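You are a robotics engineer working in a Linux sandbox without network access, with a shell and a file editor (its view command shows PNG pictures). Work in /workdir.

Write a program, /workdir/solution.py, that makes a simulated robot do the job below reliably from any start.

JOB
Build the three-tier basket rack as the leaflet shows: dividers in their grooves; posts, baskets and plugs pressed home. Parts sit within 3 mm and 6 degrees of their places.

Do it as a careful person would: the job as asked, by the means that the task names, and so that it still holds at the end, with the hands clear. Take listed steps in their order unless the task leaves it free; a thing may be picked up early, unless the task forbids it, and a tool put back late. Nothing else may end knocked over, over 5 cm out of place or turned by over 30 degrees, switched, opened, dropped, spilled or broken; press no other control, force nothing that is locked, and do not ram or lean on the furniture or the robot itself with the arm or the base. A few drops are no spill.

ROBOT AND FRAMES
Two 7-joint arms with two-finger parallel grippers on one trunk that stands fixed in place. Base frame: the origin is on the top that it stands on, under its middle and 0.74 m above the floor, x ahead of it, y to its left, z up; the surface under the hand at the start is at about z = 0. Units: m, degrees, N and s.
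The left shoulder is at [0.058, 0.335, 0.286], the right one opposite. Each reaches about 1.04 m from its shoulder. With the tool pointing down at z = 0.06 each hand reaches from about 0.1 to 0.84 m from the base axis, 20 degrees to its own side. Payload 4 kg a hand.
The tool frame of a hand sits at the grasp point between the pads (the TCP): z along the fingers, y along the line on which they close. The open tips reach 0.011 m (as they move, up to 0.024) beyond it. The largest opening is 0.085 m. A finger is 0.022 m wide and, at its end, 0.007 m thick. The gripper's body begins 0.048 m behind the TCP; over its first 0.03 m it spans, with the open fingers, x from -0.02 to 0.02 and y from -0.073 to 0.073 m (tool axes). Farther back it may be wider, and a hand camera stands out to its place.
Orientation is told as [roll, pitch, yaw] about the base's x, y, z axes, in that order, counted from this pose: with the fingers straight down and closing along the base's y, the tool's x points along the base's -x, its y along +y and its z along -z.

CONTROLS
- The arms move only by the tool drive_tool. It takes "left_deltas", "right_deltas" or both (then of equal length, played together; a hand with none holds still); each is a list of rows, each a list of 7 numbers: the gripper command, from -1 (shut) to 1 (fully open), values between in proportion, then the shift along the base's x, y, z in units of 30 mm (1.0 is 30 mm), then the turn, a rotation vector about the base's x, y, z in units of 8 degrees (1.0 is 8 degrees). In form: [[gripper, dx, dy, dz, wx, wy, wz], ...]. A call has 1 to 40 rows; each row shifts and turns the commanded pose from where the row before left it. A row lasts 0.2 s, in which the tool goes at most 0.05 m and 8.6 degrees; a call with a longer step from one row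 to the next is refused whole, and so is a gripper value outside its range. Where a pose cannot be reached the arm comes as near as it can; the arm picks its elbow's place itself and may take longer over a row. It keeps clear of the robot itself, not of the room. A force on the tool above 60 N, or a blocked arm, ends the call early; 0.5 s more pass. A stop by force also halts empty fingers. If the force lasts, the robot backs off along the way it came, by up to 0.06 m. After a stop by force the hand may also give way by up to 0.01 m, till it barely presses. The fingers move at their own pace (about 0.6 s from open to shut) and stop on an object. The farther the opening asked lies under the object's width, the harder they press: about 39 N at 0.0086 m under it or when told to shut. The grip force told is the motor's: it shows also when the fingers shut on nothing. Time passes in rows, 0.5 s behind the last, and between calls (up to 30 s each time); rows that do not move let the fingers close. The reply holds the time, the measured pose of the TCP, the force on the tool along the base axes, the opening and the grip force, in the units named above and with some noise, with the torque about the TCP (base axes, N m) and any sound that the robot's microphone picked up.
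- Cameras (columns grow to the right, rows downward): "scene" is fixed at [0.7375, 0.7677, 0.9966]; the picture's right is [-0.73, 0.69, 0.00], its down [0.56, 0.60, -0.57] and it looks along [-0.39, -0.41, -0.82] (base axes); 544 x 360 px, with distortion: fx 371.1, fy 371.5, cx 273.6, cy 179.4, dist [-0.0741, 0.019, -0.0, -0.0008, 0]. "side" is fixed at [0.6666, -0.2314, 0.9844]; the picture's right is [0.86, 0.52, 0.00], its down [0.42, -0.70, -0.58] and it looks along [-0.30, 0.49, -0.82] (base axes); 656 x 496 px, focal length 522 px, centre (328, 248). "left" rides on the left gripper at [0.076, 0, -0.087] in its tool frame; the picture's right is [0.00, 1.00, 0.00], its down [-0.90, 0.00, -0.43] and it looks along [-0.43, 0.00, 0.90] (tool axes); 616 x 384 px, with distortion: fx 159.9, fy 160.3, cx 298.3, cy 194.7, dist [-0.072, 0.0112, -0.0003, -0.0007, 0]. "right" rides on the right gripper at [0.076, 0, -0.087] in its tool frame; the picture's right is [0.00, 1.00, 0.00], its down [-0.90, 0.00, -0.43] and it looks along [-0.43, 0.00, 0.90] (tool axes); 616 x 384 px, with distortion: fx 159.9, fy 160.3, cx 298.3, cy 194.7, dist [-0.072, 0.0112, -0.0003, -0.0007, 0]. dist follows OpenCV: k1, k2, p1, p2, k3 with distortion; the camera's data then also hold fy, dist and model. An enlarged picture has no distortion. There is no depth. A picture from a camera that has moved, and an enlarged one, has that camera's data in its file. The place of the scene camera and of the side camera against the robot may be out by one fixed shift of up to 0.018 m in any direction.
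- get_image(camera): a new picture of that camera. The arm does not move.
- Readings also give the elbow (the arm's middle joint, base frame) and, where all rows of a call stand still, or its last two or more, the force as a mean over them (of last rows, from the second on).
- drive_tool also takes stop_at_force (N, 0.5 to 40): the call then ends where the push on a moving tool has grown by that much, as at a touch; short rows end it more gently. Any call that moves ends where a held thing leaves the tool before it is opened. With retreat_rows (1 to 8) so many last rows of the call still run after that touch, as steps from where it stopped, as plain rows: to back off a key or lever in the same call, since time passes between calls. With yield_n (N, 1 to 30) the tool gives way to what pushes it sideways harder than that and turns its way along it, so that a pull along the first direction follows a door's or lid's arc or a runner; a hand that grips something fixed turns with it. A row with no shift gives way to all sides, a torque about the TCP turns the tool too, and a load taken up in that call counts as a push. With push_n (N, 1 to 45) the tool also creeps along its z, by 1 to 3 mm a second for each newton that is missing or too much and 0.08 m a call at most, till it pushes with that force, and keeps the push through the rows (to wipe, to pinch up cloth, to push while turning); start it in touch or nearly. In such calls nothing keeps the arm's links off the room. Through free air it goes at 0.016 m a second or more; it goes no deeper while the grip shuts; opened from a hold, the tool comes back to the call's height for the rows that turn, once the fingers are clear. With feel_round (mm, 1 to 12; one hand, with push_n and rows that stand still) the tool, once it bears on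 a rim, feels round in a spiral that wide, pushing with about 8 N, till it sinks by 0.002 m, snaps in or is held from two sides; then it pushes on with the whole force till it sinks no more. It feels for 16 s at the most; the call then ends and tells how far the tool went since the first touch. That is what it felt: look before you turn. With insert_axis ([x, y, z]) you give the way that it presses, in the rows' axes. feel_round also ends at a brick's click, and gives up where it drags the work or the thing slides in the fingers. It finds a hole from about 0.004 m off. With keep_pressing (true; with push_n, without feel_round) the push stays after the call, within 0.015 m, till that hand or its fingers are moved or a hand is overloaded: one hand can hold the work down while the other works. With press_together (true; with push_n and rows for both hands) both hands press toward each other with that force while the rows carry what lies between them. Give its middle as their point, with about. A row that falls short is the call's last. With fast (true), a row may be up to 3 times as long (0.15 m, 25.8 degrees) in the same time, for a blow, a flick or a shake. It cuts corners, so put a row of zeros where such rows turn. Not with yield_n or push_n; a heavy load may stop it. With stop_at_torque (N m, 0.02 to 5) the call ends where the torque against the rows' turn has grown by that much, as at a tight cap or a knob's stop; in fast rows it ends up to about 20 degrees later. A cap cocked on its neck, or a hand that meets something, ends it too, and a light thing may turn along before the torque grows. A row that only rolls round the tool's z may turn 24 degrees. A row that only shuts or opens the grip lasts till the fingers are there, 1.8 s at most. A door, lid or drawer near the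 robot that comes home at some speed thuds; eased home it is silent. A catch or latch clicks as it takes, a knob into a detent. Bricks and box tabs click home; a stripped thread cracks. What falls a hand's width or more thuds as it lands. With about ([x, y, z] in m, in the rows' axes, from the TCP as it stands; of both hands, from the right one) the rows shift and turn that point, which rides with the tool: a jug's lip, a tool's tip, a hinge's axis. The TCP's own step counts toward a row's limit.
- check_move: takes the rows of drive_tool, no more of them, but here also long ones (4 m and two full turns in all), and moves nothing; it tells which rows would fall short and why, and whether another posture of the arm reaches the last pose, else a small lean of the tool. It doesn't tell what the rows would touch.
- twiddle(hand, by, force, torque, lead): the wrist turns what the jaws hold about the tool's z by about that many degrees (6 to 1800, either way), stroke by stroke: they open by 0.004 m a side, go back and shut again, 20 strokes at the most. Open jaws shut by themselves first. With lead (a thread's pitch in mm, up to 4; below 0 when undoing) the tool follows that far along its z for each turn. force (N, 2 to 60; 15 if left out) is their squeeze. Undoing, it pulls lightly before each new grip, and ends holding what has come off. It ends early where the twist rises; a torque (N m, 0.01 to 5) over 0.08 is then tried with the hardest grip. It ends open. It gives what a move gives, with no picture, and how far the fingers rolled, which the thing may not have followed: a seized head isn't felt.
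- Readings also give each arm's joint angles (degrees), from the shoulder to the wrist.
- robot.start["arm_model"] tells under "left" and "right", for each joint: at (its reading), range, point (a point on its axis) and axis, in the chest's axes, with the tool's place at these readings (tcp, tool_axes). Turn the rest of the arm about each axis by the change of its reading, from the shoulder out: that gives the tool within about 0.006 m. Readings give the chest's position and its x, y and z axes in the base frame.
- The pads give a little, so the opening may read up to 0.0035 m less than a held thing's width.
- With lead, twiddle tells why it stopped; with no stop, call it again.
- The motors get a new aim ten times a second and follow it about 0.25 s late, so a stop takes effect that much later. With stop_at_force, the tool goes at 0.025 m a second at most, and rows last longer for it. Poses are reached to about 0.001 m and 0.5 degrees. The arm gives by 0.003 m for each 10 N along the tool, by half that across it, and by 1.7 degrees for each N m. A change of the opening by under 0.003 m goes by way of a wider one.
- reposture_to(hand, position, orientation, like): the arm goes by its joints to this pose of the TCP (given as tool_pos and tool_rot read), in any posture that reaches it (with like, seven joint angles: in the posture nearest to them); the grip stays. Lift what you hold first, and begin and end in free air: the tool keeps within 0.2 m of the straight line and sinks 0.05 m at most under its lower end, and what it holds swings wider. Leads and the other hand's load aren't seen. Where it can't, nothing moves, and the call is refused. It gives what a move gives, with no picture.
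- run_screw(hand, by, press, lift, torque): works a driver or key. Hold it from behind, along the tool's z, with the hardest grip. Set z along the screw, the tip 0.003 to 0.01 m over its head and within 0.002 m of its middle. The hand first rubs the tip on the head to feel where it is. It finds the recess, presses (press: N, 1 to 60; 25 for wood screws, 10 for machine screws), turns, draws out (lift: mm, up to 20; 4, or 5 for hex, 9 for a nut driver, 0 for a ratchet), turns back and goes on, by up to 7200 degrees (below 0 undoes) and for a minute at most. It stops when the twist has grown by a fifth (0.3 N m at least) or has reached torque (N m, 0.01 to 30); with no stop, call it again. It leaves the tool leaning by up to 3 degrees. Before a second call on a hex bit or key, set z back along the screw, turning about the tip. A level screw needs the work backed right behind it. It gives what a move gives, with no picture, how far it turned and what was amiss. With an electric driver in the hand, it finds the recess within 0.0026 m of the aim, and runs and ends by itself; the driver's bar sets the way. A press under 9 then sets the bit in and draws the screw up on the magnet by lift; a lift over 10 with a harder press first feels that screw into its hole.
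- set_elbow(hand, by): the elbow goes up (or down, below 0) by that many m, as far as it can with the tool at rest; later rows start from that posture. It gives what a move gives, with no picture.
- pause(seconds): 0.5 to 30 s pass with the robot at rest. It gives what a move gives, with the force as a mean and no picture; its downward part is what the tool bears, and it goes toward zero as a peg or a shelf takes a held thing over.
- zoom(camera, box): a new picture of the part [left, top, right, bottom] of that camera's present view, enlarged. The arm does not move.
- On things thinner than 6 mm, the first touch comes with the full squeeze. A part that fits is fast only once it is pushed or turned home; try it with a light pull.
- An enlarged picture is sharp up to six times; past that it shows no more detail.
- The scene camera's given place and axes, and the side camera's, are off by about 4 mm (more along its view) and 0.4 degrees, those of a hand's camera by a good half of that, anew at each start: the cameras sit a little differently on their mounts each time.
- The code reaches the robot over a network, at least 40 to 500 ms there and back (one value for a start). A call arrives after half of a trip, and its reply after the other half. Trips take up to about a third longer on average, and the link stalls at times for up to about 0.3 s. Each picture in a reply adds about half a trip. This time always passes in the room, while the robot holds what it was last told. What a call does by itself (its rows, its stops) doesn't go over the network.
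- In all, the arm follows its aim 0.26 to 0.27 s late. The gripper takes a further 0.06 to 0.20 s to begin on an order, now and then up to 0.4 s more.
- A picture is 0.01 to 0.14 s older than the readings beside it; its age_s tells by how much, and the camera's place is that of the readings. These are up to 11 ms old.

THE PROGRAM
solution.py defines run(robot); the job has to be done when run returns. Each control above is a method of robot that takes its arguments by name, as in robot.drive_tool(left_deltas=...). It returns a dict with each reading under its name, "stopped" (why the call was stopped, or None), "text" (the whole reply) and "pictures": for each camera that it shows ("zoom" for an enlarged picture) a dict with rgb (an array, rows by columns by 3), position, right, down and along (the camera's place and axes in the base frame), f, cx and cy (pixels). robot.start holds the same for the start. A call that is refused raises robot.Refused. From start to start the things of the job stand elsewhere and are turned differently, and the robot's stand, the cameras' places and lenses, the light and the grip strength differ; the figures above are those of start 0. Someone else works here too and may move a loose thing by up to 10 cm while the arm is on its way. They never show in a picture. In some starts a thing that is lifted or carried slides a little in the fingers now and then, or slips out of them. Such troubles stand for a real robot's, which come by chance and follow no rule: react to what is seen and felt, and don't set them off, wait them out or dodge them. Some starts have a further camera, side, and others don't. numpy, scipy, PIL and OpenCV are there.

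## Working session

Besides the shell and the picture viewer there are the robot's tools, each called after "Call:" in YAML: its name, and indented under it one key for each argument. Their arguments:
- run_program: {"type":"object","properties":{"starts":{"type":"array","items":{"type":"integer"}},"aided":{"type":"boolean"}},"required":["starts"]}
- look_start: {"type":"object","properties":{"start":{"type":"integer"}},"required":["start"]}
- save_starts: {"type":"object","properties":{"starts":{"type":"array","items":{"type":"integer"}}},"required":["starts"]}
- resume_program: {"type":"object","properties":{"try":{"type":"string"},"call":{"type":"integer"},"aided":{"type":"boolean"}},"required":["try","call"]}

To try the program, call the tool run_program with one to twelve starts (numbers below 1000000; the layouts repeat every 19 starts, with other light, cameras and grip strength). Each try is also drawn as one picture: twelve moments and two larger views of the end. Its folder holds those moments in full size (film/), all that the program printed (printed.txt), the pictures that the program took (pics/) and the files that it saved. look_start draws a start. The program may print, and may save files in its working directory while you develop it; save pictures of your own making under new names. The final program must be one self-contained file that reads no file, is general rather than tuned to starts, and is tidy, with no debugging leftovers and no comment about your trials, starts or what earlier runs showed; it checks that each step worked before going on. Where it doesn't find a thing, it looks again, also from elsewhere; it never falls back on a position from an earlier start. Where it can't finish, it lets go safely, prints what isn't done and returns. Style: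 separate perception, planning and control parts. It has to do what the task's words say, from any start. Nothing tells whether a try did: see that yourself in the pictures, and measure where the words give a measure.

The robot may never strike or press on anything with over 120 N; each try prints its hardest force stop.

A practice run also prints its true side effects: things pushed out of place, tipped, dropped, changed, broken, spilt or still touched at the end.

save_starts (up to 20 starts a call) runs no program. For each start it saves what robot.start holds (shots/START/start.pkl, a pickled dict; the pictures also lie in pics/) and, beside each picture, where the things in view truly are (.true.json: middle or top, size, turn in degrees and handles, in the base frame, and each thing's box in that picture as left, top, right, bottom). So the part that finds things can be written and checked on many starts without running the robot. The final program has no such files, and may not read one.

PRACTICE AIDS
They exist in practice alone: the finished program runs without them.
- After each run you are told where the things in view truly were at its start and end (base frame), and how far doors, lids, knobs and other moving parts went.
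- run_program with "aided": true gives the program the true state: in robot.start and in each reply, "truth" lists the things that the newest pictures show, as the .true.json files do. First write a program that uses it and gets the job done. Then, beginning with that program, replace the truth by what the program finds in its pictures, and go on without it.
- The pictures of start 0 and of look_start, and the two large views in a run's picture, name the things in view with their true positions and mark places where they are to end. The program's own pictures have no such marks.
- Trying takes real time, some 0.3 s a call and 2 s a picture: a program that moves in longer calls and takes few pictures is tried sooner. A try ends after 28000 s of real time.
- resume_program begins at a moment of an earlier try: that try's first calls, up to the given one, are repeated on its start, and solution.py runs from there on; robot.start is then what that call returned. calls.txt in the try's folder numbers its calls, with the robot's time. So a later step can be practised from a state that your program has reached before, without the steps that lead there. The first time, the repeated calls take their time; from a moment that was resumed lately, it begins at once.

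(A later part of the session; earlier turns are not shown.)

```bash
cd /workdir && cat src/40_control.py
```

```text
# ======================================================================================
# Control: the arms' moves, with what they felt and heard
# ======================================================================================

class Link:
    """Calls the robot, keeps its latest readings and counts the snaps that it heard."""

    def __init__(self, robot):
        self.robot, self.readings = robot, dict(robot.start)
        self.snaps, self.checks = 0, []

    def call(self, control, **arguments):
        try:
            reply = getattr(self.robot, control)(**arguments)
        except self.robot.Refused as refusal:
            raise Trouble(f"{control} was refused: {refusal}") from refusal
        self.readings.update(reply)
        self.snaps += sum(line.count("snap") for line in reply["text"].splitlines() if "heard" in line)
        for check in self.checks:
            check()
        return reply


class Arm:
    """One arm with its gripper."""

    SHIFT_UNIT, TURN_UNIT = 0.030, 8.0
    OPENINGS, COMMANDS = (0, 0.013, 0.021, 0.030, 0.042, 0.064, 0.085), (-1, -0.7, -0.5, -0.3, 0, 0.5, 1)

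    def __init__(self, link, hand, workshop):
        self.link, self.hand = link, hand
        self.linkage = Linkage(link.readings, hand)
        self.planner = Planner(self.linkage, workshop)
        self.command = 1.0
        self.load = None
        link.checks.append(self._check_load)

    def _reading(self, name):
        return np.array(self.link.readings[f"{self.hand}_{name}"], float)

    @property
    def pose(self):
        roll, pitch, yaw = self._reading("tool_rot")
        return tool_pose(self._reading("tool_pos"), yaw, pitch, roll)

    @property
    def posture(self):
        return np.radians(self._reading("joint angles"))

    @property
    def opening(self):
        return float(self._reading("grip_width"))

    @property
    def force(self):
        return self._reading("contact_force")

    @property
    def load_pose(self):
        return self.pose @ self.load.pose

    def _check_load(self):
        """Keeps a held part's pose up to date, and notices when it is gone."""
        if self.load:
            part, before = self.load.part, self.load.part.pose[:3, 3]
            part.pose = self.load_pose
            if self.opening < 0.4 * self.load.hold.width:
                self.load = None
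                raise Lost(part, "slipped from the fingers", (before + 2 * part.pose[:3, 3]) / 3)

    def correct_load(self, pose):
        self.load.pose, self.load.part.pose = inverse(self.pose) @ pose, pose

    def hide_in(self, view):
        for screen in hand_screens(self.opening):
            view.hide(transform(self.pose, screen))

    def _drive(self, steps, **options):
        rows = [[self.command, *map(float, step[:3] / self.SHIFT_UNIT), *map(float, step[3:] / self.TURN_UNIT)]
                for step in np.asarray(steps, float)]
        return self.link.call("drive_tool", **{f"{self.hand}_deltas": rows}, **options)

    def set_opening(self, opening):
        command = float(np.interp(opening, self.OPENINGS, self.COMMANDS))
        if command != self.command:
            self.command = command
            self._drive(np.zeros((1, 6)))

    def _reposture(self, pose, posture):
        angles = Rotation.from_matrix(pose[:3, :3] @ FINGERS_DOWN).as_euler("xyz", degrees=True)
        reply = self.link.call("reposture_to", hand=self.hand, position=pose[:3, 3].tolist(),
                               orientation=angles.tolist(), like=np.degrees(posture).tolist())
        if reply["stopped"]:
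            self.hold_still()
            raise Trouble(f"the {self.hand} arm was stopped: {reply['stopped']}")

    def _posture_for(self, pose):
        (posture,), (slack,) = self.linkage.solve(pose, near=self.posture)
        if slack <= 0:
            raise Trouble(f"a pose is out of the {self.hand} arm's reach")
        return posture

    def move_to(self, pose, within=0.001):
        """Goes to a pose close by, and again if it ends farther off than wished."""
        for _ in range(3):
            self._reposture(pose, self._posture_for(pose))
            if np.linalg.norm((self.pose - pose)[:2, 3]) < within:
                break

    def travel(self, pose, posture=None):
        """Goes to the pose by a clear route."""
        here, posture = self.posture, self._posture_for(pose) if posture is None else posture
        route = self.planner.route(here, posture, self.opening, self.load)
        if route is None:
            raise Trouble(f"the {self.hand} arm has no clear route")
        stops = []
        for station in route:
            pieces = 1 + int(np.degrees(np.abs(station - here)[:6].max()) / 55)
            stops += [here + (station - here) * (i + 1) / pieces for i in range(pieces)]
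            here = station
        for stop in stops[:-1]:
            self._reposture(self.linkage.forward(stop)[0][0], stop)
        self._reposture(pose, posture)

    def glide(self, shift, step=0.010, **options):
        """Moves the tool in a straight line; tells whether it was stopped."""
        rows = int(np.clip(np.ceil(np.linalg.norm(shift) / step), 1, 40))
        return bool(self._drive(np.tile(np.r_[shift, 0, 0, 0] / rows, (rows, 1)), **options)["stopped"])

    def probe(self, shift, force):
        """Moves slowly in a straight line until the push has grown by the force; tells whether it did."""
        return self.glide(shift, 0.004, stop_at_force=force)

    def push_down(self, force, steps=np.zeros((6, 6))):
        self._drive(steps, push_n=force, insert_axis=[0.0, 0.0, -1.0])

    def rub(self, radius, force):
        """Pushes down while the tool goes out to a level circle, once round it and back."""
        circle = [radius * turned("z", angle)[:, 0] for angle in range(0, 361, 36)]
        places = np.vstack([np.zeros(3), circle, np.zeros((2, 3))])
        self.push_down(force, np.pad(np.diff(places, axis=0), ((0, 0), (0, 3))))

    def hold_still(self):
        """Lets a moment pass, in which fingers that have lost their part shut."""
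        self._drive(np.zeros((3, 6)))


class Camera:
    """A hand's camera. It takes enlarged pictures, which have no distortion."""

    def __init__(self, link, arm):
        self.link, self.arm = link, arm
        picture = link.readings["pictures"][arm.hand]
        self.mount = np.zeros(6)
        self.whole = View(picture, self.mount)
        self.distortion = picture.get("dist", (0, 0))[:2]
        self.lens = inverse(arm.pose) @ self.whole.told

    def view(self, points, least=1.6):
        """A picture, enlarged at least so many times, of the part of the view that holds the points."""
        local = transform(inverse(nudged(self.arm.pose @ self.lens, self.mount)), points)
        rays = np.clip(local[:, :2] / np.maximum(local[:, 2:], 0.01), -1.4, 1.4)
        square = (rays ** 2).sum(1, keepdims=True)
        pixels = rays * (1 + self.distortion[0] * square + self.distortion[1] * square ** 2) * self.whole.focal + self.whole.centre
        size = self.whole.size * np.clip((np.ptp(pixels, axis=0) / self.whole.size).max(), 1 / 6, 1 / least)
        corner = np.clip((pixels.min(0) + pixels.max(0) - size) / 2, 0, self.whole.size - size)
        reply = self.link.call("zoom", camera=self.arm.hand, box=[int(side) for side in (*corner, *(corner + size))])
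        view = View(reply["pictures"]["zoom"], self.mount)
        self.arm.hide_in(view)
        return view


class Station:
    """Both arms. One works at a time, while the other waits out of its way."""

    PARKED = {"left": tool_pose((0.37, 0.68, 0.36), -140), "right": tool_pose((0.33, -0.33, 0.38), -140)}

    def __init__(self, robot, workshop):
        self.link = Link(robot)
        self.arms = {hand: Arm(self.link, hand, workshop) for hand in HANDS}
        self.cameras = {hand: Camera(self.link, self.arms[hand]) for hand in HANDS}
        self.parked = {hand: self.arms[hand].linkage.solve(self.PARKED[hand])[0][0] for hand in HANDS}
        for hand in HANDS:
            self.other(hand).planner.other_parked = self.arms[hand].planner.body(self.parked[hand], 0.085)

    def other(self, hand):
        return self.arms[HANDS[1 - HANDS.index(hand)]]

    def mind(self, hand):
        """Gives the arm, with its planner told where the other one is."""
        other = self.other(hand)
        self.arms[hand].planner.other_arm = other.planner.body(other.posture, other.opening)
        return self.arms[hand]

    def is_parked(self, hand):
        return bool(gap_between(self.arms[hand].pose, self.PARKED[hand]) < 0.02)

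    def park(self, hand):
        if not self.is_parked(hand):
            self.mind(hand).travel(self.PARKED[hand], self.parked[hand])

    def use(self, hand):
        self.park(self.other(hand).hand)
        return self.mind(hand)

    def look(self, hand, points, distance, slant=15, bearing=None, wrist=None, least=1.6):
        """Moves the hand's camera to face the points, and takes their picture; None where it can't."""
        arm, camera = self.mind(hand), self.cameras[hand]
        plan = plan_look(arm.planner, arm.posture, camera.lens, np.mean(points, 0), distance, slant, bearing,
                         arm.opening, arm.load, wrist)
        if plan is None or arm.planner.route(arm.posture, plan[1], arm.opening, arm.load) is None:
            return None
        arm.travel(*plan)
        return camera.view(points, least)
```

```bash
cd /workdir && cat src/50_scout.py
```

```text
# ======================================================================================
# Looking: where the cameras go, and what is made of their pictures
# ======================================================================================

def area_corners(area, height=BOARD):
    return lattice(area[::2], area[1::2], (height,))


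def area_around(place, reach):
    return np.r_[place[:2] - reach, place[:2] + reach]


def area_of(points):
    return np.r_[points[:, :2].min(0), points[:, :2].max(0)]


class Scout:
    """Points the cameras, and keeps the workshop up to date with what they see."""

    AREA = (0.08, -0.29, 0.54, 0.79)
    GROUND_TOPS = (BOARD + BASKET_HEIGHT, TABLE + BASKET_HEIGHT)

    def __init__(self, station, workshop):
        self.station, self.workshop = station, workshop

    def _look(self, points, distance, slant, bearing=None, least=2.0, first=None):
        """A picture of the points by the first hand's camera or the handier one, or else by the other; None where neither can."""
        leftness = np.mean(points, 0)[1] - 0.22 + 0.12 * (self.station.is_parked("right") - self.station.is_parked("left"))
        for hand in HANDS[::1 if (first == "left" if first else leftness > 0) else -1]:
            self.station.use(hand)
            view = self.station.look(hand, points, distance, slant, bearing, least=least)
            if view:
                return view
        return None

    def _sweep(self, bearing):
        """Pictures of the work area strip by strip, each with the area that it shows."""
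        x0, y0, x1, y1 = self.AREA
        for low, high in itertools.pairwise(np.linspace(y0, y1, 5)):
            view = self._look(area_corners((x0, low, x1, high)), 0.42, 25, bearing)
            if view:
                yield view, (x0, max(y0, low - 0.14), x1, min(y1, high + 0.14))

    # --- The kit as it is laid out ---

    def survey(self):
        """Finds the kit. Until it is known, the arms keep above its tallest part."""
        workshop = self.workshop
        workshop.ground.pose = pose_of((BOARD + POST_LENGTH) * UP)
        fits = {"post": [], "divider": [], "plug": []}
        for bearings in ((35, -35), (0,), (75, -75)):
            shots = [shot for bearing in bearings for shot in self._sweep(bearing)]
            for colour in ("blue", "pink", "yellow"):
                if not workshop.basket(colour):
                    self._note_basket(colour, [view for view, _ in shots])
            for kind in filter(workshop.missing, fits):
                stances = standing(kind, BOARD) + (standing(kind, TABLE) if kind == "plug" else [])
                fits[kind] += [fit for view, area in shots for fit in search(view, kind, stances, area, workshop.bulky)]
                self._note(kind, fits[kind])
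            if not any(map(workshop.missing, ("basket", "post", "divider"))):
                break
        workshop.ground.pose = pose_of(BOARD * UP)
        if not workshop.basket("blue"):
            raise Hopeless("the blue basket is not to be seen")

    def _note_basket(self, colour, views):
        pose = find_basket(views, colour, (BLUE_TOP,) if colour == "blue" else self.GROUND_TOPS)
        if pose is not None:
            self.workshop.add(Part("basket", self._calibrate(pose) if colour == "blue" else pose, colour, colour == "blue"))

    def _note(self, kind, fits):
        """Adds the parts that several pictures show at one place, as far as such parts are still missing."""
        for pose in agreed_on(kind, fits):
            if self.workshop.missing(kind) and self.workshop.is_free(middle_of(kind, pose)):
                self.workshop.add(Part(kind, pose))

    def _calibrate(self, pose):
        """Corrects the cameras' mounts by the blue basket, which stands at about the pose; gives its exact pose."""
        sightings = []
        for hand in HANDS:
            self.station.use(hand)
            for wrist, distance, slant in ((-100, 0.20, 10), (-30, 0.27, 45), (35, 0.32, 8), (100, 0.22, 30)):
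                view = self.station.look(hand, transform(pose, BASKET_HULL), distance, slant, wrist=wrist)
                sightings.append(view and sight_basket(view, "blue", pose, FREE))
        sightings = [sighting for sighting in sightings if sighting and gap_between(sighting.pose, pose) < 0.012]
        if len(sightings) < 4:
            raise Hopeless("the blue basket is not seen well enough to set the cameras by it")
        return calibrate(sightings, [self.station.cameras[hand].mount for hand in HANDS], BLUE_TOP)

    # --- A part that was moved or has fallen ---

    def _shots(self, place):
        """Pictures from all sides of a place, if one is given, and then of the whole work area. Each comes with
        the area that it shows and with the basket that it looks into, if any."""
        def into(baskets, bearing):
            for basket in baskets:
                rim = transform(basket.pose, SOCKETS)
                yield self._look(rim, 0.27, 15, bearing, 1.6), area_of(rim), basket

        baskets = self.workshop.open_baskets
        for bearing in (40, -50, 130, -140) if place is not None else ():
            area = area_around(place, 0.16)
            yield self._look(area_corners(area), 0.34, 20, bearing), area, None
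            yield from into([basket for basket in baskets if np.hypot(*(basket.pose[:2, 3] - place[:2])) < 0.22], bearing)
        for bearing in (35, -35, 90, -90):
            yield from ((view, area, None) for view, area in self._sweep(bearing))
            yield from into(baskets, bearing)

    def _candidates(self, kind, view, area, basket):
        """The poses at which a picture seems to show a part that is not yet known, the likeliest first."""
        if basket:
            floor = basket.pose[2, 3] + FLOOR_LEVEL
            stances = standing(kind, floor) + lying(kind, floor + 0.15 * HEIGHT[kind])
            known = [part for part in self.workshop.bulky if part.kind not in ("basket", "leg")]
        else:
            stances, known = standing(kind, BOARD) + standing(kind, TABLE) + lying(kind, BOARD), self.workshop.bulky
        least = {"plug": 0.48, "post": 0.40, "divider": 0.34}[kind]
        return [fit.pose for fit in search(view, kind, stances, area, known)[:2] if fit.support > least]

    def _examine(self, kind, pose, view):
        """The exact pose of a part that a picture seems to show, from close pictures of it; None if it is not there."""
        facing = bearing_of(pose[:3, 0 if kind == "divider" else 2]) + 90
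        looks = [self._look(corners_of(kind, pose, 0.025), 0.21, 28, facing + turn, 1.6) for turn in (0, 90, 180)]
        views = [view, *filter(None, looks)]
        fit = pin_down(views, kind, pose)
        return settled(kind, fit.pose) if len(views) > 1 and fit.support > 0.4 and looks_right_in(views, kind, fit.pose) else None

    def _poses_seen(self, kind, colour, place, seats):
        """The exact poses at which a missing part is seen, as the search goes on: above its seats first."""
        for seat in seats:
            if kind != "basket" and place is not None and np.hypot(*(seat[:2, 3] - place[:2])) < 0.03:
                yield self.inspect(kind, colour, seat)
        tried = []
        for view, area, basket in self._shots(place):
            if view and kind == "basket":
                yield find_basket([view], colour, (*self.GROUND_TOPS, *(seat[2, 3] for seat in seats)))
            elif view:
                for pose in self._candidates(kind, view, area, basket):
                    if sum(np.linalg.norm(middle_of(kind, pose) - other) < 0.025 for other in tried) < 2:
                        tried.append(middle_of(kind, pose))
                        yield self._examine(kind, pose, view)

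    def find(self, kind, colour, place, seats):
        """Looks for a missing part, first round the place where it last was; gives it, or None."""
        for pose in self._poses_seen(kind, colour, place, seats):
            if pose is not None and self.workshop.is_free(middle_of(kind, pose)):
                self.workshop.parts.append(Part(kind, pose, colour, examined=True))
                return self.workshop.parts[-1]
        return None

    # --- Measuring and checking ---

    def confirm(self, hand, part):
        """Whether the hand's camera sees a loose part stand about where it was; if so, its pose is brought up to date."""
        camera, kind = self.station.cameras[hand], part.kind
        if lean_of(part.pose) > 2:
            return False
        if kind == "basket":
            view = camera.view(corners_of(kind, part.pose, 0.012), 1.3)
            sighting = sight_basket(view, part.colour, part.pose, FREE, 40)
            if not (sighting and rim_agrees(view, part.colour, sighting.pose)):
                return False
            pose = at_rest(sighting.pose, self.GROUND_TOPS)
        else:
            view = camera.view(corners_of(kind, part.pose, 0.02))
            fits = [fit for stances in (standing, upside_down) for fit in search(
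                view, kind, stances(kind, BOARD) + stances(kind, TABLE), area_around(part.pose[:3, 3], 0.015), tries=8)]
            fit = fits and likeliest([view], kind, fits)
            if not fit or fit.support < 0.42 or lean_of(fit.pose) > 35:
                return False
            pose = fit.pose
        part.pose = turned_like(kind, pose, part.pose)
        return True

    def measure_basket(self, basket, view):
        """Brings the place of a basket of the rack up to date, if the picture shows its floor."""
        sighting = sight_basket(view, basket.colour, basket.pose)
        if sighting and gap_between(sighting.pose, basket.pose) < 0.008:
            basket.pose = sighting.pose

    def measure_posts(self, basket, places, hand, bearing):
        """The poses of the posts that should stand at these places on a basket; None for one that is not there."""
        corners = np.vstack([corners_of("post", basket.pose @ place, 0.008) for place in places])
        view = self._look(corners, 0.32, 0, bearing, 1.4, hand)
        if view:
            self.measure_basket(basket, view)
        poses = []
        for seat in basket.pose @ np.array(places):
            fit = view and Matcher([view], "post", seat, (0.001, 0.001, 0.0003, 0.012, 0.012, 0), seat @ pose_of(-POST_LENGTH * UP)).best()
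            poses.append(fit.pose if fit and fit.support > 0.4 else self.inspect("post", "", seat))
        return poses

    def _side_view(self, arm, points):
        """A picture of what an arm holds, taken by the other hand's camera from the side of a finger; or None."""
        other = self.station.other(arm.hand)
        side = arm.pose[:3, 1] * np.sign(arm.pose[:3, 1] @ (other.linkage.shoulder - arm.pose[:3, 3]))
        view = self.station.look(other.hand, points, 0.30, 55, bearing_of(side))
        self.station.mind(arm.hand)
        if view:
            arm.hide_in(view)
        return view

    def measure_load(self, arm):
        """Finds how a held part sits in the fingers. Where that is in doubt, the other hand's camera looks as well."""
        load, camera = arm.load, self.station.cameras[arm.hand]
        kind, guess = load.part.kind, arm.load_pose
        if kind == "basket":
            sighting = sight_basket(camera.view(transform(guess, HOLES)), load.part.colour, guess, FREE)
            if sighting:
                arm.correct_load(sighting.pose)
            return
        corners = corners_of(kind, guess, 0.012)
        views = [(kind == "post" or load.hold.passing) and camera.view(corners), load.doubts and self._side_view(arm, corners)]
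        views = list(filter(None, views))
        if views:
            fit = Matcher(views, kind, guess, (0.003, 0.0005, 0.003, 0.004, 0.06, 0.004), arm.pose @ pose_of(0.012 * UP)).best()
            if fit.support > 0.4 and (load.doubts or max(misplacement(kind, fit.pose, guess)) > 0.0025):
                arm.correct_load(fit.pose)

    def inspect(self, kind, colour, seat):
        """The pose of a part that should be in its seat, as pictures show it; None if it is not about there."""
        if kind == "basket":
            for bearing in (None, 90, -90):
                view = self._look(transform(seat, SOCKETS), 0.22, 10, bearing, 1.6)
                sighting = view and sight_basket(view, colour, seat, FREE, 40)
                if sighting:
                    return sighting.pose
            return None
        view = self._look(corners_of(kind, seat, 0.02), 0.22, 30, yaw_of(seat) + 90 if kind == "divider" else None)
        if view is None:
            return None
        fit = Matcher([view], kind, seat, (0.002, 0.002, 0.002, 0.04, 0.04, 0.03 * (kind == "divider"))).best()
        if kind != "plug" and fit.support > 0.3 and is_home(kind, fit.pose, seat) and looks_right_in([view], kind, fit.pose):
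            return fit.pose
        return self._examine(kind, seat, view)
```

```bash
cd /workdir && sed -n 1,330p src/30_planning.py
```

```text
# ======================================================================================
# Planning: the arms' kinematics, clearances and routes
# ======================================================================================

class Linkage:
    """One arm's kinematics, for many postures at a time. Joint angles are in rad."""

    def __init__(self, start, hand):
        model = start["arm_model"][hand]
        chest = pose_of(start["chest position"], np.array(start["chest axes"]).T)
        self.zero = np.radians(model["at"])
        self.limits = np.radians(model["range"])
        self.points = transform(chest, model["point"])
        self.axes = unit(np.array(model["axis"]) @ chest[:3, :3].T)
        self.tool = chest @ pose_of(model["tcp"], Rotation.from_matrix(np.array(model["tool_axes"]).T).as_matrix())
        self.shoulder = self.points[1]

    def forward(self, q):
        """The tool's poses, and a point and the axis of each joint."""
        q = np.atleast_2d(q)
        turn, shift = np.tile(np.eye(3), (len(q), 1, 1)), np.zeros((len(q), 3))
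        points, axes = np.empty((len(q), 7, 3)), np.empty((len(q), 7, 3))
        for i in range(7):
            points[:, i], axes[:, i] = turn @ self.points[i] + shift, turn @ self.axes[i]
            cross = np.cross(np.eye(3), self.axes[i])
            angle = (q[:, i] - self.zero[i])[:, None, None]
            turn = turn @ (np.eye(3) + np.sin(angle) * cross + (1 - np.cos(angle)) * (cross @ cross))
            shift = points[:, i] - turn @ self.points[i]
        poses = np.tile(np.eye(4), (len(q), 1, 1))
        poses[:, :3, :3], poses[:, :3, 3] = turn @ self.tool[:3, :3], turn @ self.tool[:3, 3] + shift
        return poses, points, axes

    def _first_guess(self, goals):
        q = np.tile(np.sign(self.zero[3]) * np.radians([0, 15, 0, 95, 0, 70, 0]), (len(goals), 1))
        _, points, _ = self.forward(q[:1])
        ahead = points[0, 5] - self.shoulder
        wrists = goals[:, :3, 3] - 0.31 * goals[:, :3, 2] - self.shoulder
        swing = np.arctan2(wrists[:, 1], wrists[:, 0]) - np.arctan2(ahead[1], ahead[0])
        q[:, 0] = _wrapped(swing * np.sign(self.axes[0, 2]))
        poses, _, axes = self.forward(q)
        have, want = poses[:, :3, 1], goals[:, :3, 1]
        q[:, 6] = np.arctan2((np.cross(have, want) * axes[:, 6]).sum(1), (have * want).sum(1))
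        return q

    def solve(self, goals, near=None):
        """Elbow-up postures for the poses, and how far (rad) each stays inside the joints' limits."""
        goals = np.reshape(goals, (-1, 4, 4))
        q = self._first_guess(goals) if near is None else np.broadcast_to(near, (len(goals), 7)).copy()
        free, open_ = [0, 1, 3, 4, 5, 6], np.arange(len(goals))
        for _ in range(40):
            poses, points, axes = self.forward(q[open_])
            twist = Rotation.from_matrix(goals[open_, :3, :3] @ poses[:, :3, :3].transpose(0, 2, 1)).as_rotvec()
            error = np.hstack([goals[open_, :3, 3] - poses[:, :3, 3], 0.3 * twist])
            jacobian = np.concatenate([np.cross(axes, poses[:, None, :3, 3] - points), 0.3 * axes], 2)[:, free]
            normal = jacobian @ jacobian.transpose(0, 2, 1) + 1e-5 * np.eye(6)
            step = np.linalg.solve(normal, jacobian @ error[..., None])[..., 0]
            step *= np.minimum(1, 0.35 / np.maximum(np.abs(step).max(1, keepdims=True), 1e-9))
            q[np.ix_(open_, free)] += step
            open_ = open_[np.linalg.norm(error, axis=1) > 1e-4]
            if not len(open_):
                break
        if near is None:
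            q = _wrapped(q)
        slack = np.minimum(q - self.limits[:, 0], self.limits[:, 1] - q)
        slack[:, 3] = np.minimum(slack[:, 3], np.abs(q[:, 3]) - np.radians(15))
        slack[:, 5] = np.minimum(slack[:, 5], np.sign(self.zero[3]) * q[:, 5] - np.radians(5))
        slack = slack.min(1)
        slack[open_] = -1.0
        return q, slack


def _wrapped(angles):
    return (angles + np.pi) % (2 * np.pi) - np.pi


CAMERA_PLACE = (0.076, 0, -0.087)


def tip_length(opening):
    """How far the finger tips reach beyond the TCP."""
    return float(np.interp(opening, (0, 0.02, 0.042, 0.064, 0.085), (0.024, 0.024, 0.022, 0.018, 0.011)))


def finger_balls(opening):
    half, tip = opening / 2, tip_length(opening)
    side = [(0.0065, half + 0.0045, tip - 0.004, 0.0045), (0.005, half + 0.007, tip - 0.014, 0.007),
            (0.005, half + 0.007, tip - 0.026, 0.007), (0.005, half + 0.010, tip - 0.036, 0.009)]
    return np.array([(i * x, j * y, z, r) for x, y, z, r in side for i in (-1, 1) for j in (-1, 1)])


def finger_corners(opening):
    """The corners of each finger."""
    half, tip = opening / 2, tip_length(opening)
    profile = [(half, tip), (half + 0.007, tip), (half + 0.014, tip - 0.008), (half, tip - 0.038), (half + 0.020, tip - 0.038)]
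    return [np.array([(x, side * y, z) for x in (-0.011, 0.011) for y, z in profile]) for side in (-1, 1)]


def hand_screens(opening):
    """The corners of what a hand hides in pictures: its fingers, and the links behind them."""
    links = lattice((-0.02, 0.02), np.array([-1, 1]) * (opening / 2 + 0.031), (tip_length(opening) - 0.040, -0.06))
    return [finger + 0.0015 * UP for finger in finger_corners(opening)] + [links]


def palm_balls(opening):
    half, tip, knuckle = opening / 2, tip_length(opening), 0.048 + 0.15 * opening
    side = [(0.006, half + 0.017, tip - 0.049, 0.014), (0.006, (half + 0.017 + knuckle) / 2, tip - 0.070, 0.014),
            (0.006, knuckle, tip - 0.092, 0.015)]
    links = [(i * x, j * y, z, r) for x, y, z, r in side for i in (-1, 1) for j in (-1, 1)]
    body = [(0, -0.016, -0.070, 0.023), (0, 0.016, -0.070, 0.023), (0, 0, -0.098, 0.038), (0, 0, -0.125, 0.042),
            (-0.043, 0, -0.102, 0.024), (0.080, 0, -0.100, 0.027), (0.050, 0, -0.110, 0.020),
            (0.058, -0.028, -0.155, 0.024), (0.058, 0, -0.155, 0.024), (0.058, 0.028, -0.155, 0.024)]
    wrist = [(0, 0, z, 0.046) for z in (-0.16, -0.20, -0.24, -0.28)]
    return np.array(links + body + wrist)


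def arm_balls(points):
    """Balls along the upper arm and the forearm, from the joints' points of many postures."""
    shoulder, elbow, wrist = points[:, 1, None], points[:, 3, None], points[:, 5, None]
    upper = shoulder + np.linspace(0.07, 1, 14)[:, None] * (elbow - shoulder)
    fore = elbow + np.linspace(0.12, 1, 8)[:, None] * (wrist - elbow)
    return np.concatenate([upper, fore], 1), np.r_[[0.050] * 13, 0.062, [0.048] * 7, 0.056]


class Obstacles:
    """Rounded boxes, each a pose with half sizes and a rounding."""

    def __init__(self, boxes):
        self.turns = np.array([pose[:3, :3] for pose, _, _ in boxes])
        self.middles = np.array([pose[:3, 3] for pose, _, _ in boxes])
        self.halves = np.array([half for _, half, _ in boxes], float)
        self.roundings = np.array([rounding for _, _, rounding in boxes], float)

    def clearance(self, centres, radii, most=0.06):
        """The least gap of each set of balls; centres has the shape (sets, balls, 3)."""
        gaps = np.full(len(centres), most)
        reach = np.abs(self.turns) @ self.halves[..., None]
        reach = reach[..., 0] + (self.roundings + radii.max() + most)[:, None]
        close = ((centres.min(1) < (self.middles + reach)[:, None]) & (centres.max(1) > (self.middles - reach)[:, None])).all(2)
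        for i in np.flatnonzero(close.any(1)):
            out = np.abs((centres[close[i]] - self.middles[i]) @ self.turns[i]) - self.halves[i]
            distance = np.linalg.norm(np.maximum(out, 0), axis=2) + np.minimum(out.max(2), 0)
            gaps[close[i]] = np.minimum(gaps[close[i]], (distance - radii).min(1) - self.roundings[i])
        return gaps


def boxes_of(part):
    return [(part.pose @ pose_of(middle), half, rounding) for middle, half, rounding in SOLIDS[part.kind]]


@dataclass
class Hold:
    """A way to hold a part: the tool's pose in the part's frame, the opening to come with and the one to expect.
    With some the finger tips first feel for the surface; some serve only to pass the part to the other hand."""
    pose: np.ndarray
    opening: float
    width: float
    cost: float
    feels: bool = False
    passing: bool = False


@dataclass
class Load:
    """A held part, its pose in the tool frame, its hold, and how often there was cause to doubt that pose."""
    part: Part
    pose: np.ndarray
    hold: Hold
    doubts: int = 0


class Workshop:
    """What is known to stand in the room, and the places where parts stood before they were taken."""

    def __init__(self):
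        self.ground = Part("ground", pose_of(BOARD * UP), fitted=True)
        self.parts = [self.ground]
        self.fixtures = list(ROOM)
        self.vacant = []

    def add(self, part):
        """Adds a part that stands as it was laid out, with what it stands on."""
        self.parts.append(part)
        if part.colour == "blue":
            self.parts += [Part("leg", part.pose @ pose_of(socket), fitted=True) for socket in SOCKETS]
            self.fixtures += [(shifted(pose, part.pose[:3, 3]), half, rounding) for pose, half, rounding in ROUND_KIT]
        elif part.kind in ("post", "divider"):
            self.parts.append(Part(f"{part.kind} holder", part.pose, fitted=True))

    def missing(self, kind):
        return COUNT[kind] - sum(part.kind == kind for part in self.parts)

    def loose(self, kind, colour=""):
        return [part for part in self.parts if (part.kind, part.colour) == (kind, colour) and not part.fitted]

    def in_turn(self, kind, colour):
        """The loose parts in the order in which to take them: one that was just found, then those by a loose basket."""
        baskets = [part.pose[:3, 3] for part in self.parts if part.kind == "basket" and not part.fitted] or [self.middle]
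        return sorted(self.loose(kind, colour), key=lambda part: (
            not (part.examined or part.fallen), np.linalg.norm(baskets - part.pose[:3, 3], axis=1).min()))

    def stands(self, kind):
        """The vacant places where such a part can stand."""
        return [place for place in self.vacant if place.kind == kind and lean_of(place.pose) < 2]

    def basket(self, colour):
        return next((part for part in self.parts if part.colour == colour), None)

    @property
    def open_baskets(self):
        """The baskets that can be looked into: the loose ones, and the uppermost of the rack."""
        baskets = [part for part in self.parts if part.kind == "basket"]
        uppermost = max((part for part in baskets if part.fitted), key=lambda part: part.pose[2, 3])
        return [part for part in baskets if part is uppermost or not part.fitted]

    @property
    def bulky(self):
        """The known parts that could be taken for others, or hide them."""
        return [part for part in self.parts if part.kind in (*COUNT, "leg")]

    @property
    def middle(self):
        return self.basket("blue").pose[:3, 3]

    def is_free(self, place):
        return not any(part.kind in ("post", "divider", "plug", "leg") for part in self.near(place, 0.001))

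    def near(self, place, distance):
        """The parts that come within the distance of a place."""
        ball = np.reshape(place, (1, 1, 3))
        return [part for part in self.parts if Obstacles(boxes_of(part)).clearance(ball, np.zeros(1), 0.1)[0] < distance]


@dataclass
class Trip:
    """The terms of a route: the hand's opening and load, the gap to keep, and how far ahead the tool may swing."""
    opening: float
    load: Load
    margin: float
    farthest: float = np.inf


@dataclass
class Planner:
    """Finds postures and routes for one arm that keep clear of the room and of the other arm.
    shunned holds the tool poses with which a step has failed."""
    linkage: Linkage
    workshop: Workshop
    other_arm: list = ()
    other_parked: list = ()
    shunned: list = field(default_factory=list)

    def alone(self):
        """The planner as it will be once the other arm is parked."""
        return replace(self, other_arm=self.other_parked)

    def body(self, q, opening):
        """The arm and its hand as obstacles for the other arm."""
        poses, points, _ = self.linkage.forward(q)
        centres, radii = arm_balls(points)
        hand = np.vstack([finger_balls(opening), palm_balls(opening)])
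        balls = zip([*centres[0], *transform(poses[0], hand[:, :3])], [*radii + 0.015, *hand[:, 3]])
        return [(pose_of(centre), (0, 0, 0), radius) for centre, radius in balls] + [self._column()]

    def _column(self):
        x, y, z = self.linkage.shoulder
        return pose_of((x, y, z / 2)), (0, 0, z / 2), 0.056

    def _obstacles(self, without, extra=()):
        boxes = [box for part in self.workshop.parts if part not in without for box in boxes_of(part)]
        return Obstacles([*boxes, *self.workshop.fixtures, *self.other_arm, *extra])

    def clearance(self, q, opening, load=None, touching=(), fingers=True):
        """The least gap for each posture. The fingers and the load may come near the parts in touching."""
        poses, points, _ = self.linkage.forward(q)
        held = [load.part] if load else []

        def gaps(balls, without):
            centres = balls[:, :3] @ poses[:, :3, :3].transpose(0, 2, 1) + poses[:, None, :3, 3]
            upper, radii = arm_balls(points)
            to_arm = np.linalg.norm(centres[:, :, None] - upper[:, None, :10:2], axis=3) - radii[0]
            return np.minimum(self._obstacles(without, [self._column()]).clearance(centres, balls[:, 3]),
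                              (to_arm.min(2) - balls[:, 3]).min(1))

        least = np.minimum(self._obstacles(held).clearance(*arm_balls(points)) + 0.004, gaps(palm_balls(opening), held))
        if fingers:
            least = np.minimum(least, gaps(finger_balls(opening), held + list(touching)))
        if load:
            balls = BALLS[load.part.kind].copy()
            balls[:, :3] = transform(load.pose, balls[:, :3])
            least = np.minimum(least, gaps(balls, held + list(touching)))
        return least

    def has_sight(self, poses, target):
        """For each tool pose, whether no part stands between the hand's camera and the target."""
        eyes = (poses @ np.r_[CAMERA_PLACE, 1])[:, None, :3]
        beside = [self.workshop.ground] + self.workshop.near(target, 0.012)
        rays = eyes + np.linspace(0, 0.92, 40)[:, None] * (target - eyes)
        return self._obstacles(beside).clearance(rays, np.full(40, 0.008), 0.01) > 0

    def _stations(self, q, sideways):
        """Postures above, beyond and beside the tool's place at q."""
        pose = self.linkage.forward(q)[0][0]
        outward = unit((pose[:3, 3] - self.linkage.shoulder) * (1, 1, 0))
        shifts = [0 * outward, 0.08 * outward, 0.18 * outward, (0.12, 0, 0)] + [by * np.cross(UP, outward) for by in sideways]
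        goals = [shifted(pose, rise * UP + shift) for rise in (0, 0.05, 0.11, 0.19, 0.29, 0.40) for shift in shifts
                 if (rise or np.any(shift)) and pose[2, 3] + rise < 0.62]
        postures, slack = self.linkage.solve(np.array(goals), near=q)
        return postures[slack > 0.02]

    def _leg_is_clear(self, a, b, ends, trip):
        share = np.linspace(0, 1, 2 + int(np.degrees(np.abs(b - a)[:6].sum() + np.abs(b - a)[6] / 3) / 2.0))
        postures = a + share[:, None] * (b - a)
        places = self.linkage.forward(postures)[0][:, :3, 3]
        from_a, from_b = (np.linalg.norm(places - places[i], axis=1) for i in (0, -1))
        needed = np.minimum(trip.margin, np.minimum(ends[0] + 0.1 * from_a, ends[1] + 0.1 * from_b) - 0.002)
        return places[:, 0].max() < trip.farthest and all(
            (self.clearance(postures[some], trip.opening, trip.load) >= needed[some]).all() for some in (slice(None, None, 5), slice(None)))

    def route(self, start, goal, opening, load=None):
        """Postures to pass from start to goal, the goal included, or None. If it can, a load stays over the work."""
        ends = np.array([start, goal])
        trips = [Trip(opening, load, 0.022), Trip(opening, load, 0.012)]
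        if load:
            trips.insert(0, Trip(opening, load, 0.022, max(*self.linkage.forward(ends)[0][:, 0, 3] + 0.02, self.workshop.middle[0] + 0.15)))
        if self._leg_is_clear(start, goal, self.clearance(ends, opening, load), trips[0]):
            return [goal]
        for trip, sideways in itertools.product(trips, ((), (-0.2, -0.08, 0.08, 0.2))):
            route = self._search(np.vstack([ends] + [self._stations(q, sideways) for q in ends]), trip)
            if route:
                return route
```

```bash
cd /workdir && sed -n 330,590p src/30_planning.py
```

```text
                return route
        return None

    def _search(self, nodes, trip):
        """The cheapest clear way through the postures, from the first to the second. A load is kept low."""
        gaps, places = self.clearance(nodes, trip.opening, trip.load), self.linkage.forward(nodes)[0][:, :3, 3]
        usable = {1, *np.flatnonzero((gaps > trip.margin) & (places[:, 0] < trip.farthest))}
        steps = np.abs(nodes[:, None] - nodes[None])
        cost = steps.max(2) + 0.15 * steps.sum(2) + 0.3 + (1.5 * places[:, 2] if trip.load else 0)
        queue, settled = [(0.0, 0.0, (0,))], set()
        while queue:
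            _, so_far, path = heapq.heappop(queue)
            at = path[-1]
            if at in settled or (at and not self._leg_is_clear(nodes[path[-2]], nodes[at], gaps[[path[-2], at]], trip)):
                continue
            if at == 1:
                return [nodes[i] for i in path[1:]]
            settled.add(at)
            for i in usable - settled:
                heapq.heappush(queue, (so_far + cost[at, i] + (cost[i, 1] if i != 1 else 0), so_far + cost[at, i], path + (i,)))
        return None

    def shun_cost(self, goals):
        """A cost for tool poses close to those with which a step has failed."""
        costs = np.zeros(len(goals))
        for pose in self.shunned:
            alike = (np.einsum("nij,ij->n", goals[:, :3, :3], pose[:3, :3]) - 1) / 2 > np.cos(np.radians(40))
            costs += 3.0 * (alike & (np.linalg.norm(goals[:, :3, 3] - pose[:3, 3], axis=1) < 0.025))
        return costs

    def rate_approaches(self, goals, retreats, opening, load=None, touching=(), final_opening=None):
        """For tool poses that are reached in a straight line from goal + retreat: the postures at the
        line's start and a margin (m), below 0 where the line is out of reach or not clear."""
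        goals = np.asarray(goals)
        retreats = np.broadcast_to(retreats, (len(goals), 3))
        postures, slack = self.linkage.solve(shifted(goals, retreats))
        margin = np.full(len(goals), 0.03)
        q = postures.copy()
        for share in (1.0, 0.0, 0.33, 0.66):
            alive = np.flatnonzero((slack > np.radians(2.5)) & (margin > 0))
            if not len(alive):
                break
            q[alive], here = self.linkage.solve(shifted(goals[alive], share * retreats[alive]), near=postures[alive])
            slack[alive] = np.minimum(slack[alive], here)
            near = [self.workshop.ground, *touching] if share < 1 else ()
            margin[alive] = np.minimum(margin[alive], self.clearance(q[alive], opening, load, near))
            if final_opening is not None:
                margin[alive] = np.minimum(margin[alive], self.clearance(q[alive], final_opening, load, near))
        return postures, np.minimum(margin, (np.degrees(slack) - 2.5) * 0.002)


def by_corner(corner, pitch, width):
    """The tool pose with this pitch at which the fingers' lowest edge lies at the corner."""
    return tool_pose(corner, 0, pitch) @ pose_of((0.011 * np.sign(pitch), 0, -tip_length(width)))


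def by_end(depth, pitch, width):
    """The tool pose with this pitch at which the fingers reach so far down from a short part's upper end."""
    return by_corner((0.006 * np.sign(pitch) * np.cos(np.radians(2 * pitch)), 0, -depth), pitch, width)


PITCHES = (0, -10, 10, -18, 18, -25, 25, -32, 32, -40, 40)


def upright_holds(kind):
    if kind == "post":
        return [Hold(tool_pose((0, 0, -0.021), 0, pitch), 0.031, 0.017, abs(pitch + 6) / 25) for pitch in PITCHES]
    if kind == "divider":
        return [Hold(tool_pose((0, 0, -0.001), 0, pitch), 0.022, 0.0025, abs(pitch) / 25) for pitch in PITCHES]
    if kind == "plug":
        return [Hold(by_end(0.0108, pitch, 0.020), opening, 0.020, abs(pitch) / 12 + (0.040 - opening) / 0.006)
                for opening in (0.040, 0.030) for pitch in PITCHES]
    return [Hold(tool_pose((0, 0.0660, -0.010), yaw, pitch), 0.044, 0.0245, abs(pitch) / 12)
            for yaw in (0, 180) for pitch in PITCHES[:7]]


def fallen_holds(kind):
    """A lying part is held with the finger tips down at the surface, one that leans or stands on its head by an end
    or edge. A post can be taken aslant at its top, so that a turn stands it up; all other holds leave the part's top
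    free for the other hand."""
    def aslant(radius, along, slant):
        corner = (radius - 0.0012, 0, along - radius * np.sin(np.radians(2 * slant)))
        return tool_pose(corner, 0, -slant) @ pose_of((0.011 * np.sign(90 - slant), 0, -tip_length(2 * radius)))

    def across(side, roll, pitch):
        depth = 0.001 + 0.018 * abs(np.sin(np.radians(roll)))
        return pose_of((0.045, 0, -0.031), turned("x", 90 * side + roll)) @ by_end(depth, pitch, 0.036)

    def passing(pose, width, cost=0.0, feels=True):
        return Hold(pose, width + 0.014, width, 2.0 + cost, feels, True)

    holds = []
    if kind == "post":
        holds += [Hold(aslant(POST_RADIUS, along, slant), 0.031, 0.017, abs(slant - 40) / 25 - 40 * (along + 0.018), True)
                  for along in (-0.018, -0.036) for slant in (40, 28, 55)]
        holds += [passing(aslant(POST_RADIUS, along, slant), 0.017, abs(slant - 90) / 40)
                  for along in (-0.066, -0.078, -0.090) for slant in (90, 65, 115, 140)]
    elif kind == "plug":
        holds += [passing(aslant(PLUG_RADIUS, along, slant), 0.0132, abs(slant - 90) / 12)
                  for along, slant in ((-0.026, 90), (-0.0135, 72), (-0.0405, 103))]
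        holds += [passing(pose_of(-PLUG_HEIGHT * UP, turned("y", 180)) @ by_end(0.009, pitch, 0.013), 0.0132, abs(pitch) / 12, False)
                  for pitch in PITCHES]
    elif kind == "divider":
        holds += [passing(across(side, roll, pitch), 0.036 * np.cos(np.radians(roll)), (abs(roll) + abs(pitch)) / 15)
                  for side in (-1, 1) for roll, pitch in ((0, 0), (0, -22), (0, 22), (-10, 0), (10, 0), (-20, 0), (20, 0), (-30, 0), (30, 0))]
        holds += [passing(tool_pose((x, 0, -0.031), 0, pitch) @ pose_of(-tip_length(0) * UP), 0.0025, 0.5, False)
                  for x, pitch in [(0.042, pitch) for pitch in range(0, 211, 30)] + [(0.015, 150), (0.015, 180), (0.015, 210)]]
    return holds + [replace(hold, pose=hold.pose @ level_pose((0, 0, 0), 180)) for hold in holds]


HOVER = {"post": 0.072, "divider": 0.060, "plug": 0.050, "basket": 0.065}


def margin_cost(margins):
    return np.where(margins > 0.0015, 4.0 * np.maximum(1 - margins / 0.016, 0) ** 2 + 1.5 * (1 - margins / 0.03) ** 2, np.inf)


def rate_seats(planner, load, seats):
    """Every way to set a load into one of the seats: the part's poses, the postures above them and their costs."""
    kind = load.part.kind
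    poses = np.concatenate([seat @ symmetries_of(kind) for seat in seats])
    receivers = [part for part in planner.workshop.parts if part.fitted]
    postures, margins = planner.alone().rate_approaches(
        poses @ inverse(load.pose), HOVER[kind] * UP, load.hold.width, load, receivers, load.hold.opening)
    return poses, postures, margin_cost(margins)


def plan_seat(planner, posture, load, seats):
    """The cheapest way to one of the seats: which seat, the part's pose in it and the posture above it; or None."""
    poses, postures, costs = rate_seats(planner, load, seats)
    costs = costs + 0.4 * np.abs(postures - posture).max(1) + planner.shun_cost(poses @ inverse(load.pose))
    i = np.argmin(costs)
    return (i * len(seats) // len(poses), poses[i], postures[i]) if np.isfinite(costs[i]) else None


@dataclass
class Grasp:
    """How an arm takes a part: the turn that suits the part's frame to the hold, and whence the tool comes."""
    part: Part
    hold: Hold
    turn: np.ndarray
    retreat: np.ndarray
    posture: np.ndarray
    cost: float

    @property
    def pose(self):
        return self.part.pose @ self.turn @ self.hold.pose


def _ways_out(goals, part, offered):
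    """Whence the tool comes to each of its poses at a part: from behind it, or from above, in the plane of the pads."""
    if offered:
        return -0.05 * goals[:, :3, 2]
    return HOVER[part.kind] * unit(UP - goals[:, :3, 1] * goals[:, 2, 1, None])


def _spares_surface(goals, part, hold):
    """At which of the tool's poses the fingers reach no lower than the part does."""
    fingers = np.vstack(finger_corners(hold.opening) + finger_corners(hold.width))
    return (goals[:, 2, :3] @ fingers.T).min(1) + goals[:, 2, 3] > corners_of(part.kind, part.pose)[:, 2].min() - 0.001


def plan_grasp(planner, posture, part, seats, offered=False):
    """The cheapest grasp with which this arm can also set the part into one of the seats, or pass it on; or None.
    An offered part is one that the other hand holds out."""
    touching = [part] + [other for other in planner.workshop.parts if other.kind == f"{part.kind} holder" and not part.fallen]
    best = None
    for hold in upright_holds(part.kind) + (fallen_holds(part.kind) if lean_of(part.pose) > 12 and not offered else []):
        turns = symmetries_of(part.kind)
        turns = turns[offered | _spares_surface(part.pose @ turns @ hold.pose, part, hold)]
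        if not len(turns) or (best and best.cost < hold.cost + 1.0):
            continue
        goals = part.pose @ turns @ hold.pose
        retreats = _ways_out(goals, part, offered)
        postures, margins = planner.rate_approaches(shifted(goals, 0.008 * hold.feels * UP), retreats, hold.opening, None, touching)
        costs = (hold.cost + margin_cost(margins) + 0.3 * np.abs(postures - posture).max(1) + planner.shun_cost(goals)
                 + 2.0 * ~planner.has_sight(shifted(goals, retreats), part.pose[:3, 3]))
        if np.isfinite(costs).any() and not hold.passing:
            _, at_seats, seat_costs = rate_seats(planner, Load(part, inverse(hold.pose), hold), seats)
            costs += (seat_costs + 0.4 * np.abs(postures[:, None] - at_seats).max(2)).min(1)
        i = np.argmin(costs)
        if costs[i] < (best.cost if best else np.inf):
            best = Grasp(part, hold, turns[i], retreats[i], postures[i], costs[i])
    return best


MEETING_PLACES = ((0.40, 0.0, 0.30), (0.42, 0.12, 0.27), (0.40, -0.10, 0.30))


def plan_offer(giver, taker, giver_posture, taker_posture, load, seats):
    """A tool pose and posture in which one hand holds out its load so that the other can take it to a seat; or None."""
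    kind = load.part.kind
    poses = np.array([pose_of(place, turn) for place in MEETING_PLACES for turn in Rotation.random(700, random_state=0).as_matrix()])
    gives = poses @ inverse(load.pose)
    postures, slack = giver.linkage.solve(gives)
    good = np.flatnonzero(slack > 0.15)
    good = good[giver.clearance(postures[good], load.hold.opening, load) > 0.025]
    takes = poses[good, None] @ symmetries_of(kind)[::1 if kind == "divider" else 6] @ upright_holds(kind)[0].pose
    ease = taker.linkage.solve(takes)[1].reshape(takes.shape[:2]).max(1)
    facing = (gives[good] - takes[:, 0])[:, :3, 2] @ unit(taker.linkage.shoulder - giver.linkage.shoulder)
    merits = np.minimum(np.minimum(slack[good], ease), 0.5) + 0.2 * facing - taker.shun_cost(takes[:, 0])
    workshop = copy(taker.workshop)
    for i in good[np.argsort(-merits)[:12]]:
        offered = replace(load.part, pose=poses[i])
        workshop.parts = [offered if part is load.part else part for part in taker.workshop.parts]
        planner = replace(taker, workshop=workshop, other_arm=giver.body(postures[i], load.hold.opening))
        if plan_grasp(planner, taker_posture, offered, seats, True) and giver.route(giver_posture, postures[i], load.hold.width, load):
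            return gives[i], postures[i]
    return None


def plan_press(planner, posture, place, retreat, touching):
    """The cheapest way to bring a shut finger's tip down on a place: cost, tool pose and posture above it; or None."""
    options = lattice(range(0, 360, 30), (0, -12, 12, -24, 24))
    goals = np.array([level_pose(place, yaw) @ by_corner((0, 0.0035, 0), pitch, 0) for yaw, pitch in options])
    postures, margins = planner.rate_approaches(goals, retreat, 0.0, None, touching)
    costs = np.abs(options[:, 1]) / 24 + margin_cost(margins) + 0.5 * np.abs(postures - posture).max(1)
    i = np.argmin(costs)
    return (costs[i], goals[i], postures[i]) if np.isfinite(costs[i]) else None


def search_pattern(kind, seat, doubts):
    """Level offsets at which to feel for a seat: the aim itself and, the more it is in doubt, places round it."""
    if kind == "divider":
        return [across * seat[:3, 1] for across in (0, 0.002, -0.002, 0.004, -0.004)[:1 + 2 * doubts]]
    rings = [(0, 0)] + [(0.0032, angle) for angle in (0, 180, 60, 240, 120, 300)] + [(0.0056, angle) for angle in range(30, 360, 60)]
    return [turned("z", angle) @ (radius, 0, 0) for radius, angle in rings[:1 if kind == "basket" else 1 + 6 * doubts]]


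def plan_look(planner, posture, lens, target, distance, slant, bearing, opening, load=None, wrist=None):
    """A clear tool pose and posture from which the camera has the target ahead of the fingers, or None.

    The camera stands about so far from the target, slant degrees off the vertical, toward the bearing
    (degrees from +x; None leaves it free). wrist is the angle wished for the last joint."""
    options = []
    for yaw, extra, more, off in itertools.product(range(0, 360, 20), (0, 0.05, 0.11), (0, 14, 28), (0, 17)):
        tool = tool_pose((0, 0, 0), yaw, 25 - off - slant - more)
        sight = tool[:3, :3] @ turned("y", off) @ lens[:3, 2]
        aside = 0 if bearing is None else abs((yaw - bearing) % 360 - 180)
        options.append((shifted(tool, target - (distance + extra) * sight - tool[:3, :3] @ lens[:3, 3]),
                        extra / 0.06 + more / 14 + aside / 20 + abs(25 - off - slant - more) / 60 + 1.5 * (off == 0)))
    poses, costs = map(np.array, zip(*[option for option in options if option[1] < 7]))
    postures, slack = planner.linkage.solve(poses)
    costs = costs + 0.5 * np.abs(postures - posture).max(1) + np.where(slack > 0.06, 0, np.inf)
    costs += 3.0 * ~planner.has_sight(poses, target)
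    if wrist is not None:
        costs += np.abs(np.degrees(postures[:, 6]) - wrist) / 20
    for batch in np.array_split(np.argsort(costs), 12):
        good = batch[(planner.clearance(postures[batch], opening, load) > 0.028) & np.isfinite(costs[batch])]
        if len(good):
            return poses[good[0]], postures[good[0]]
    return None
```

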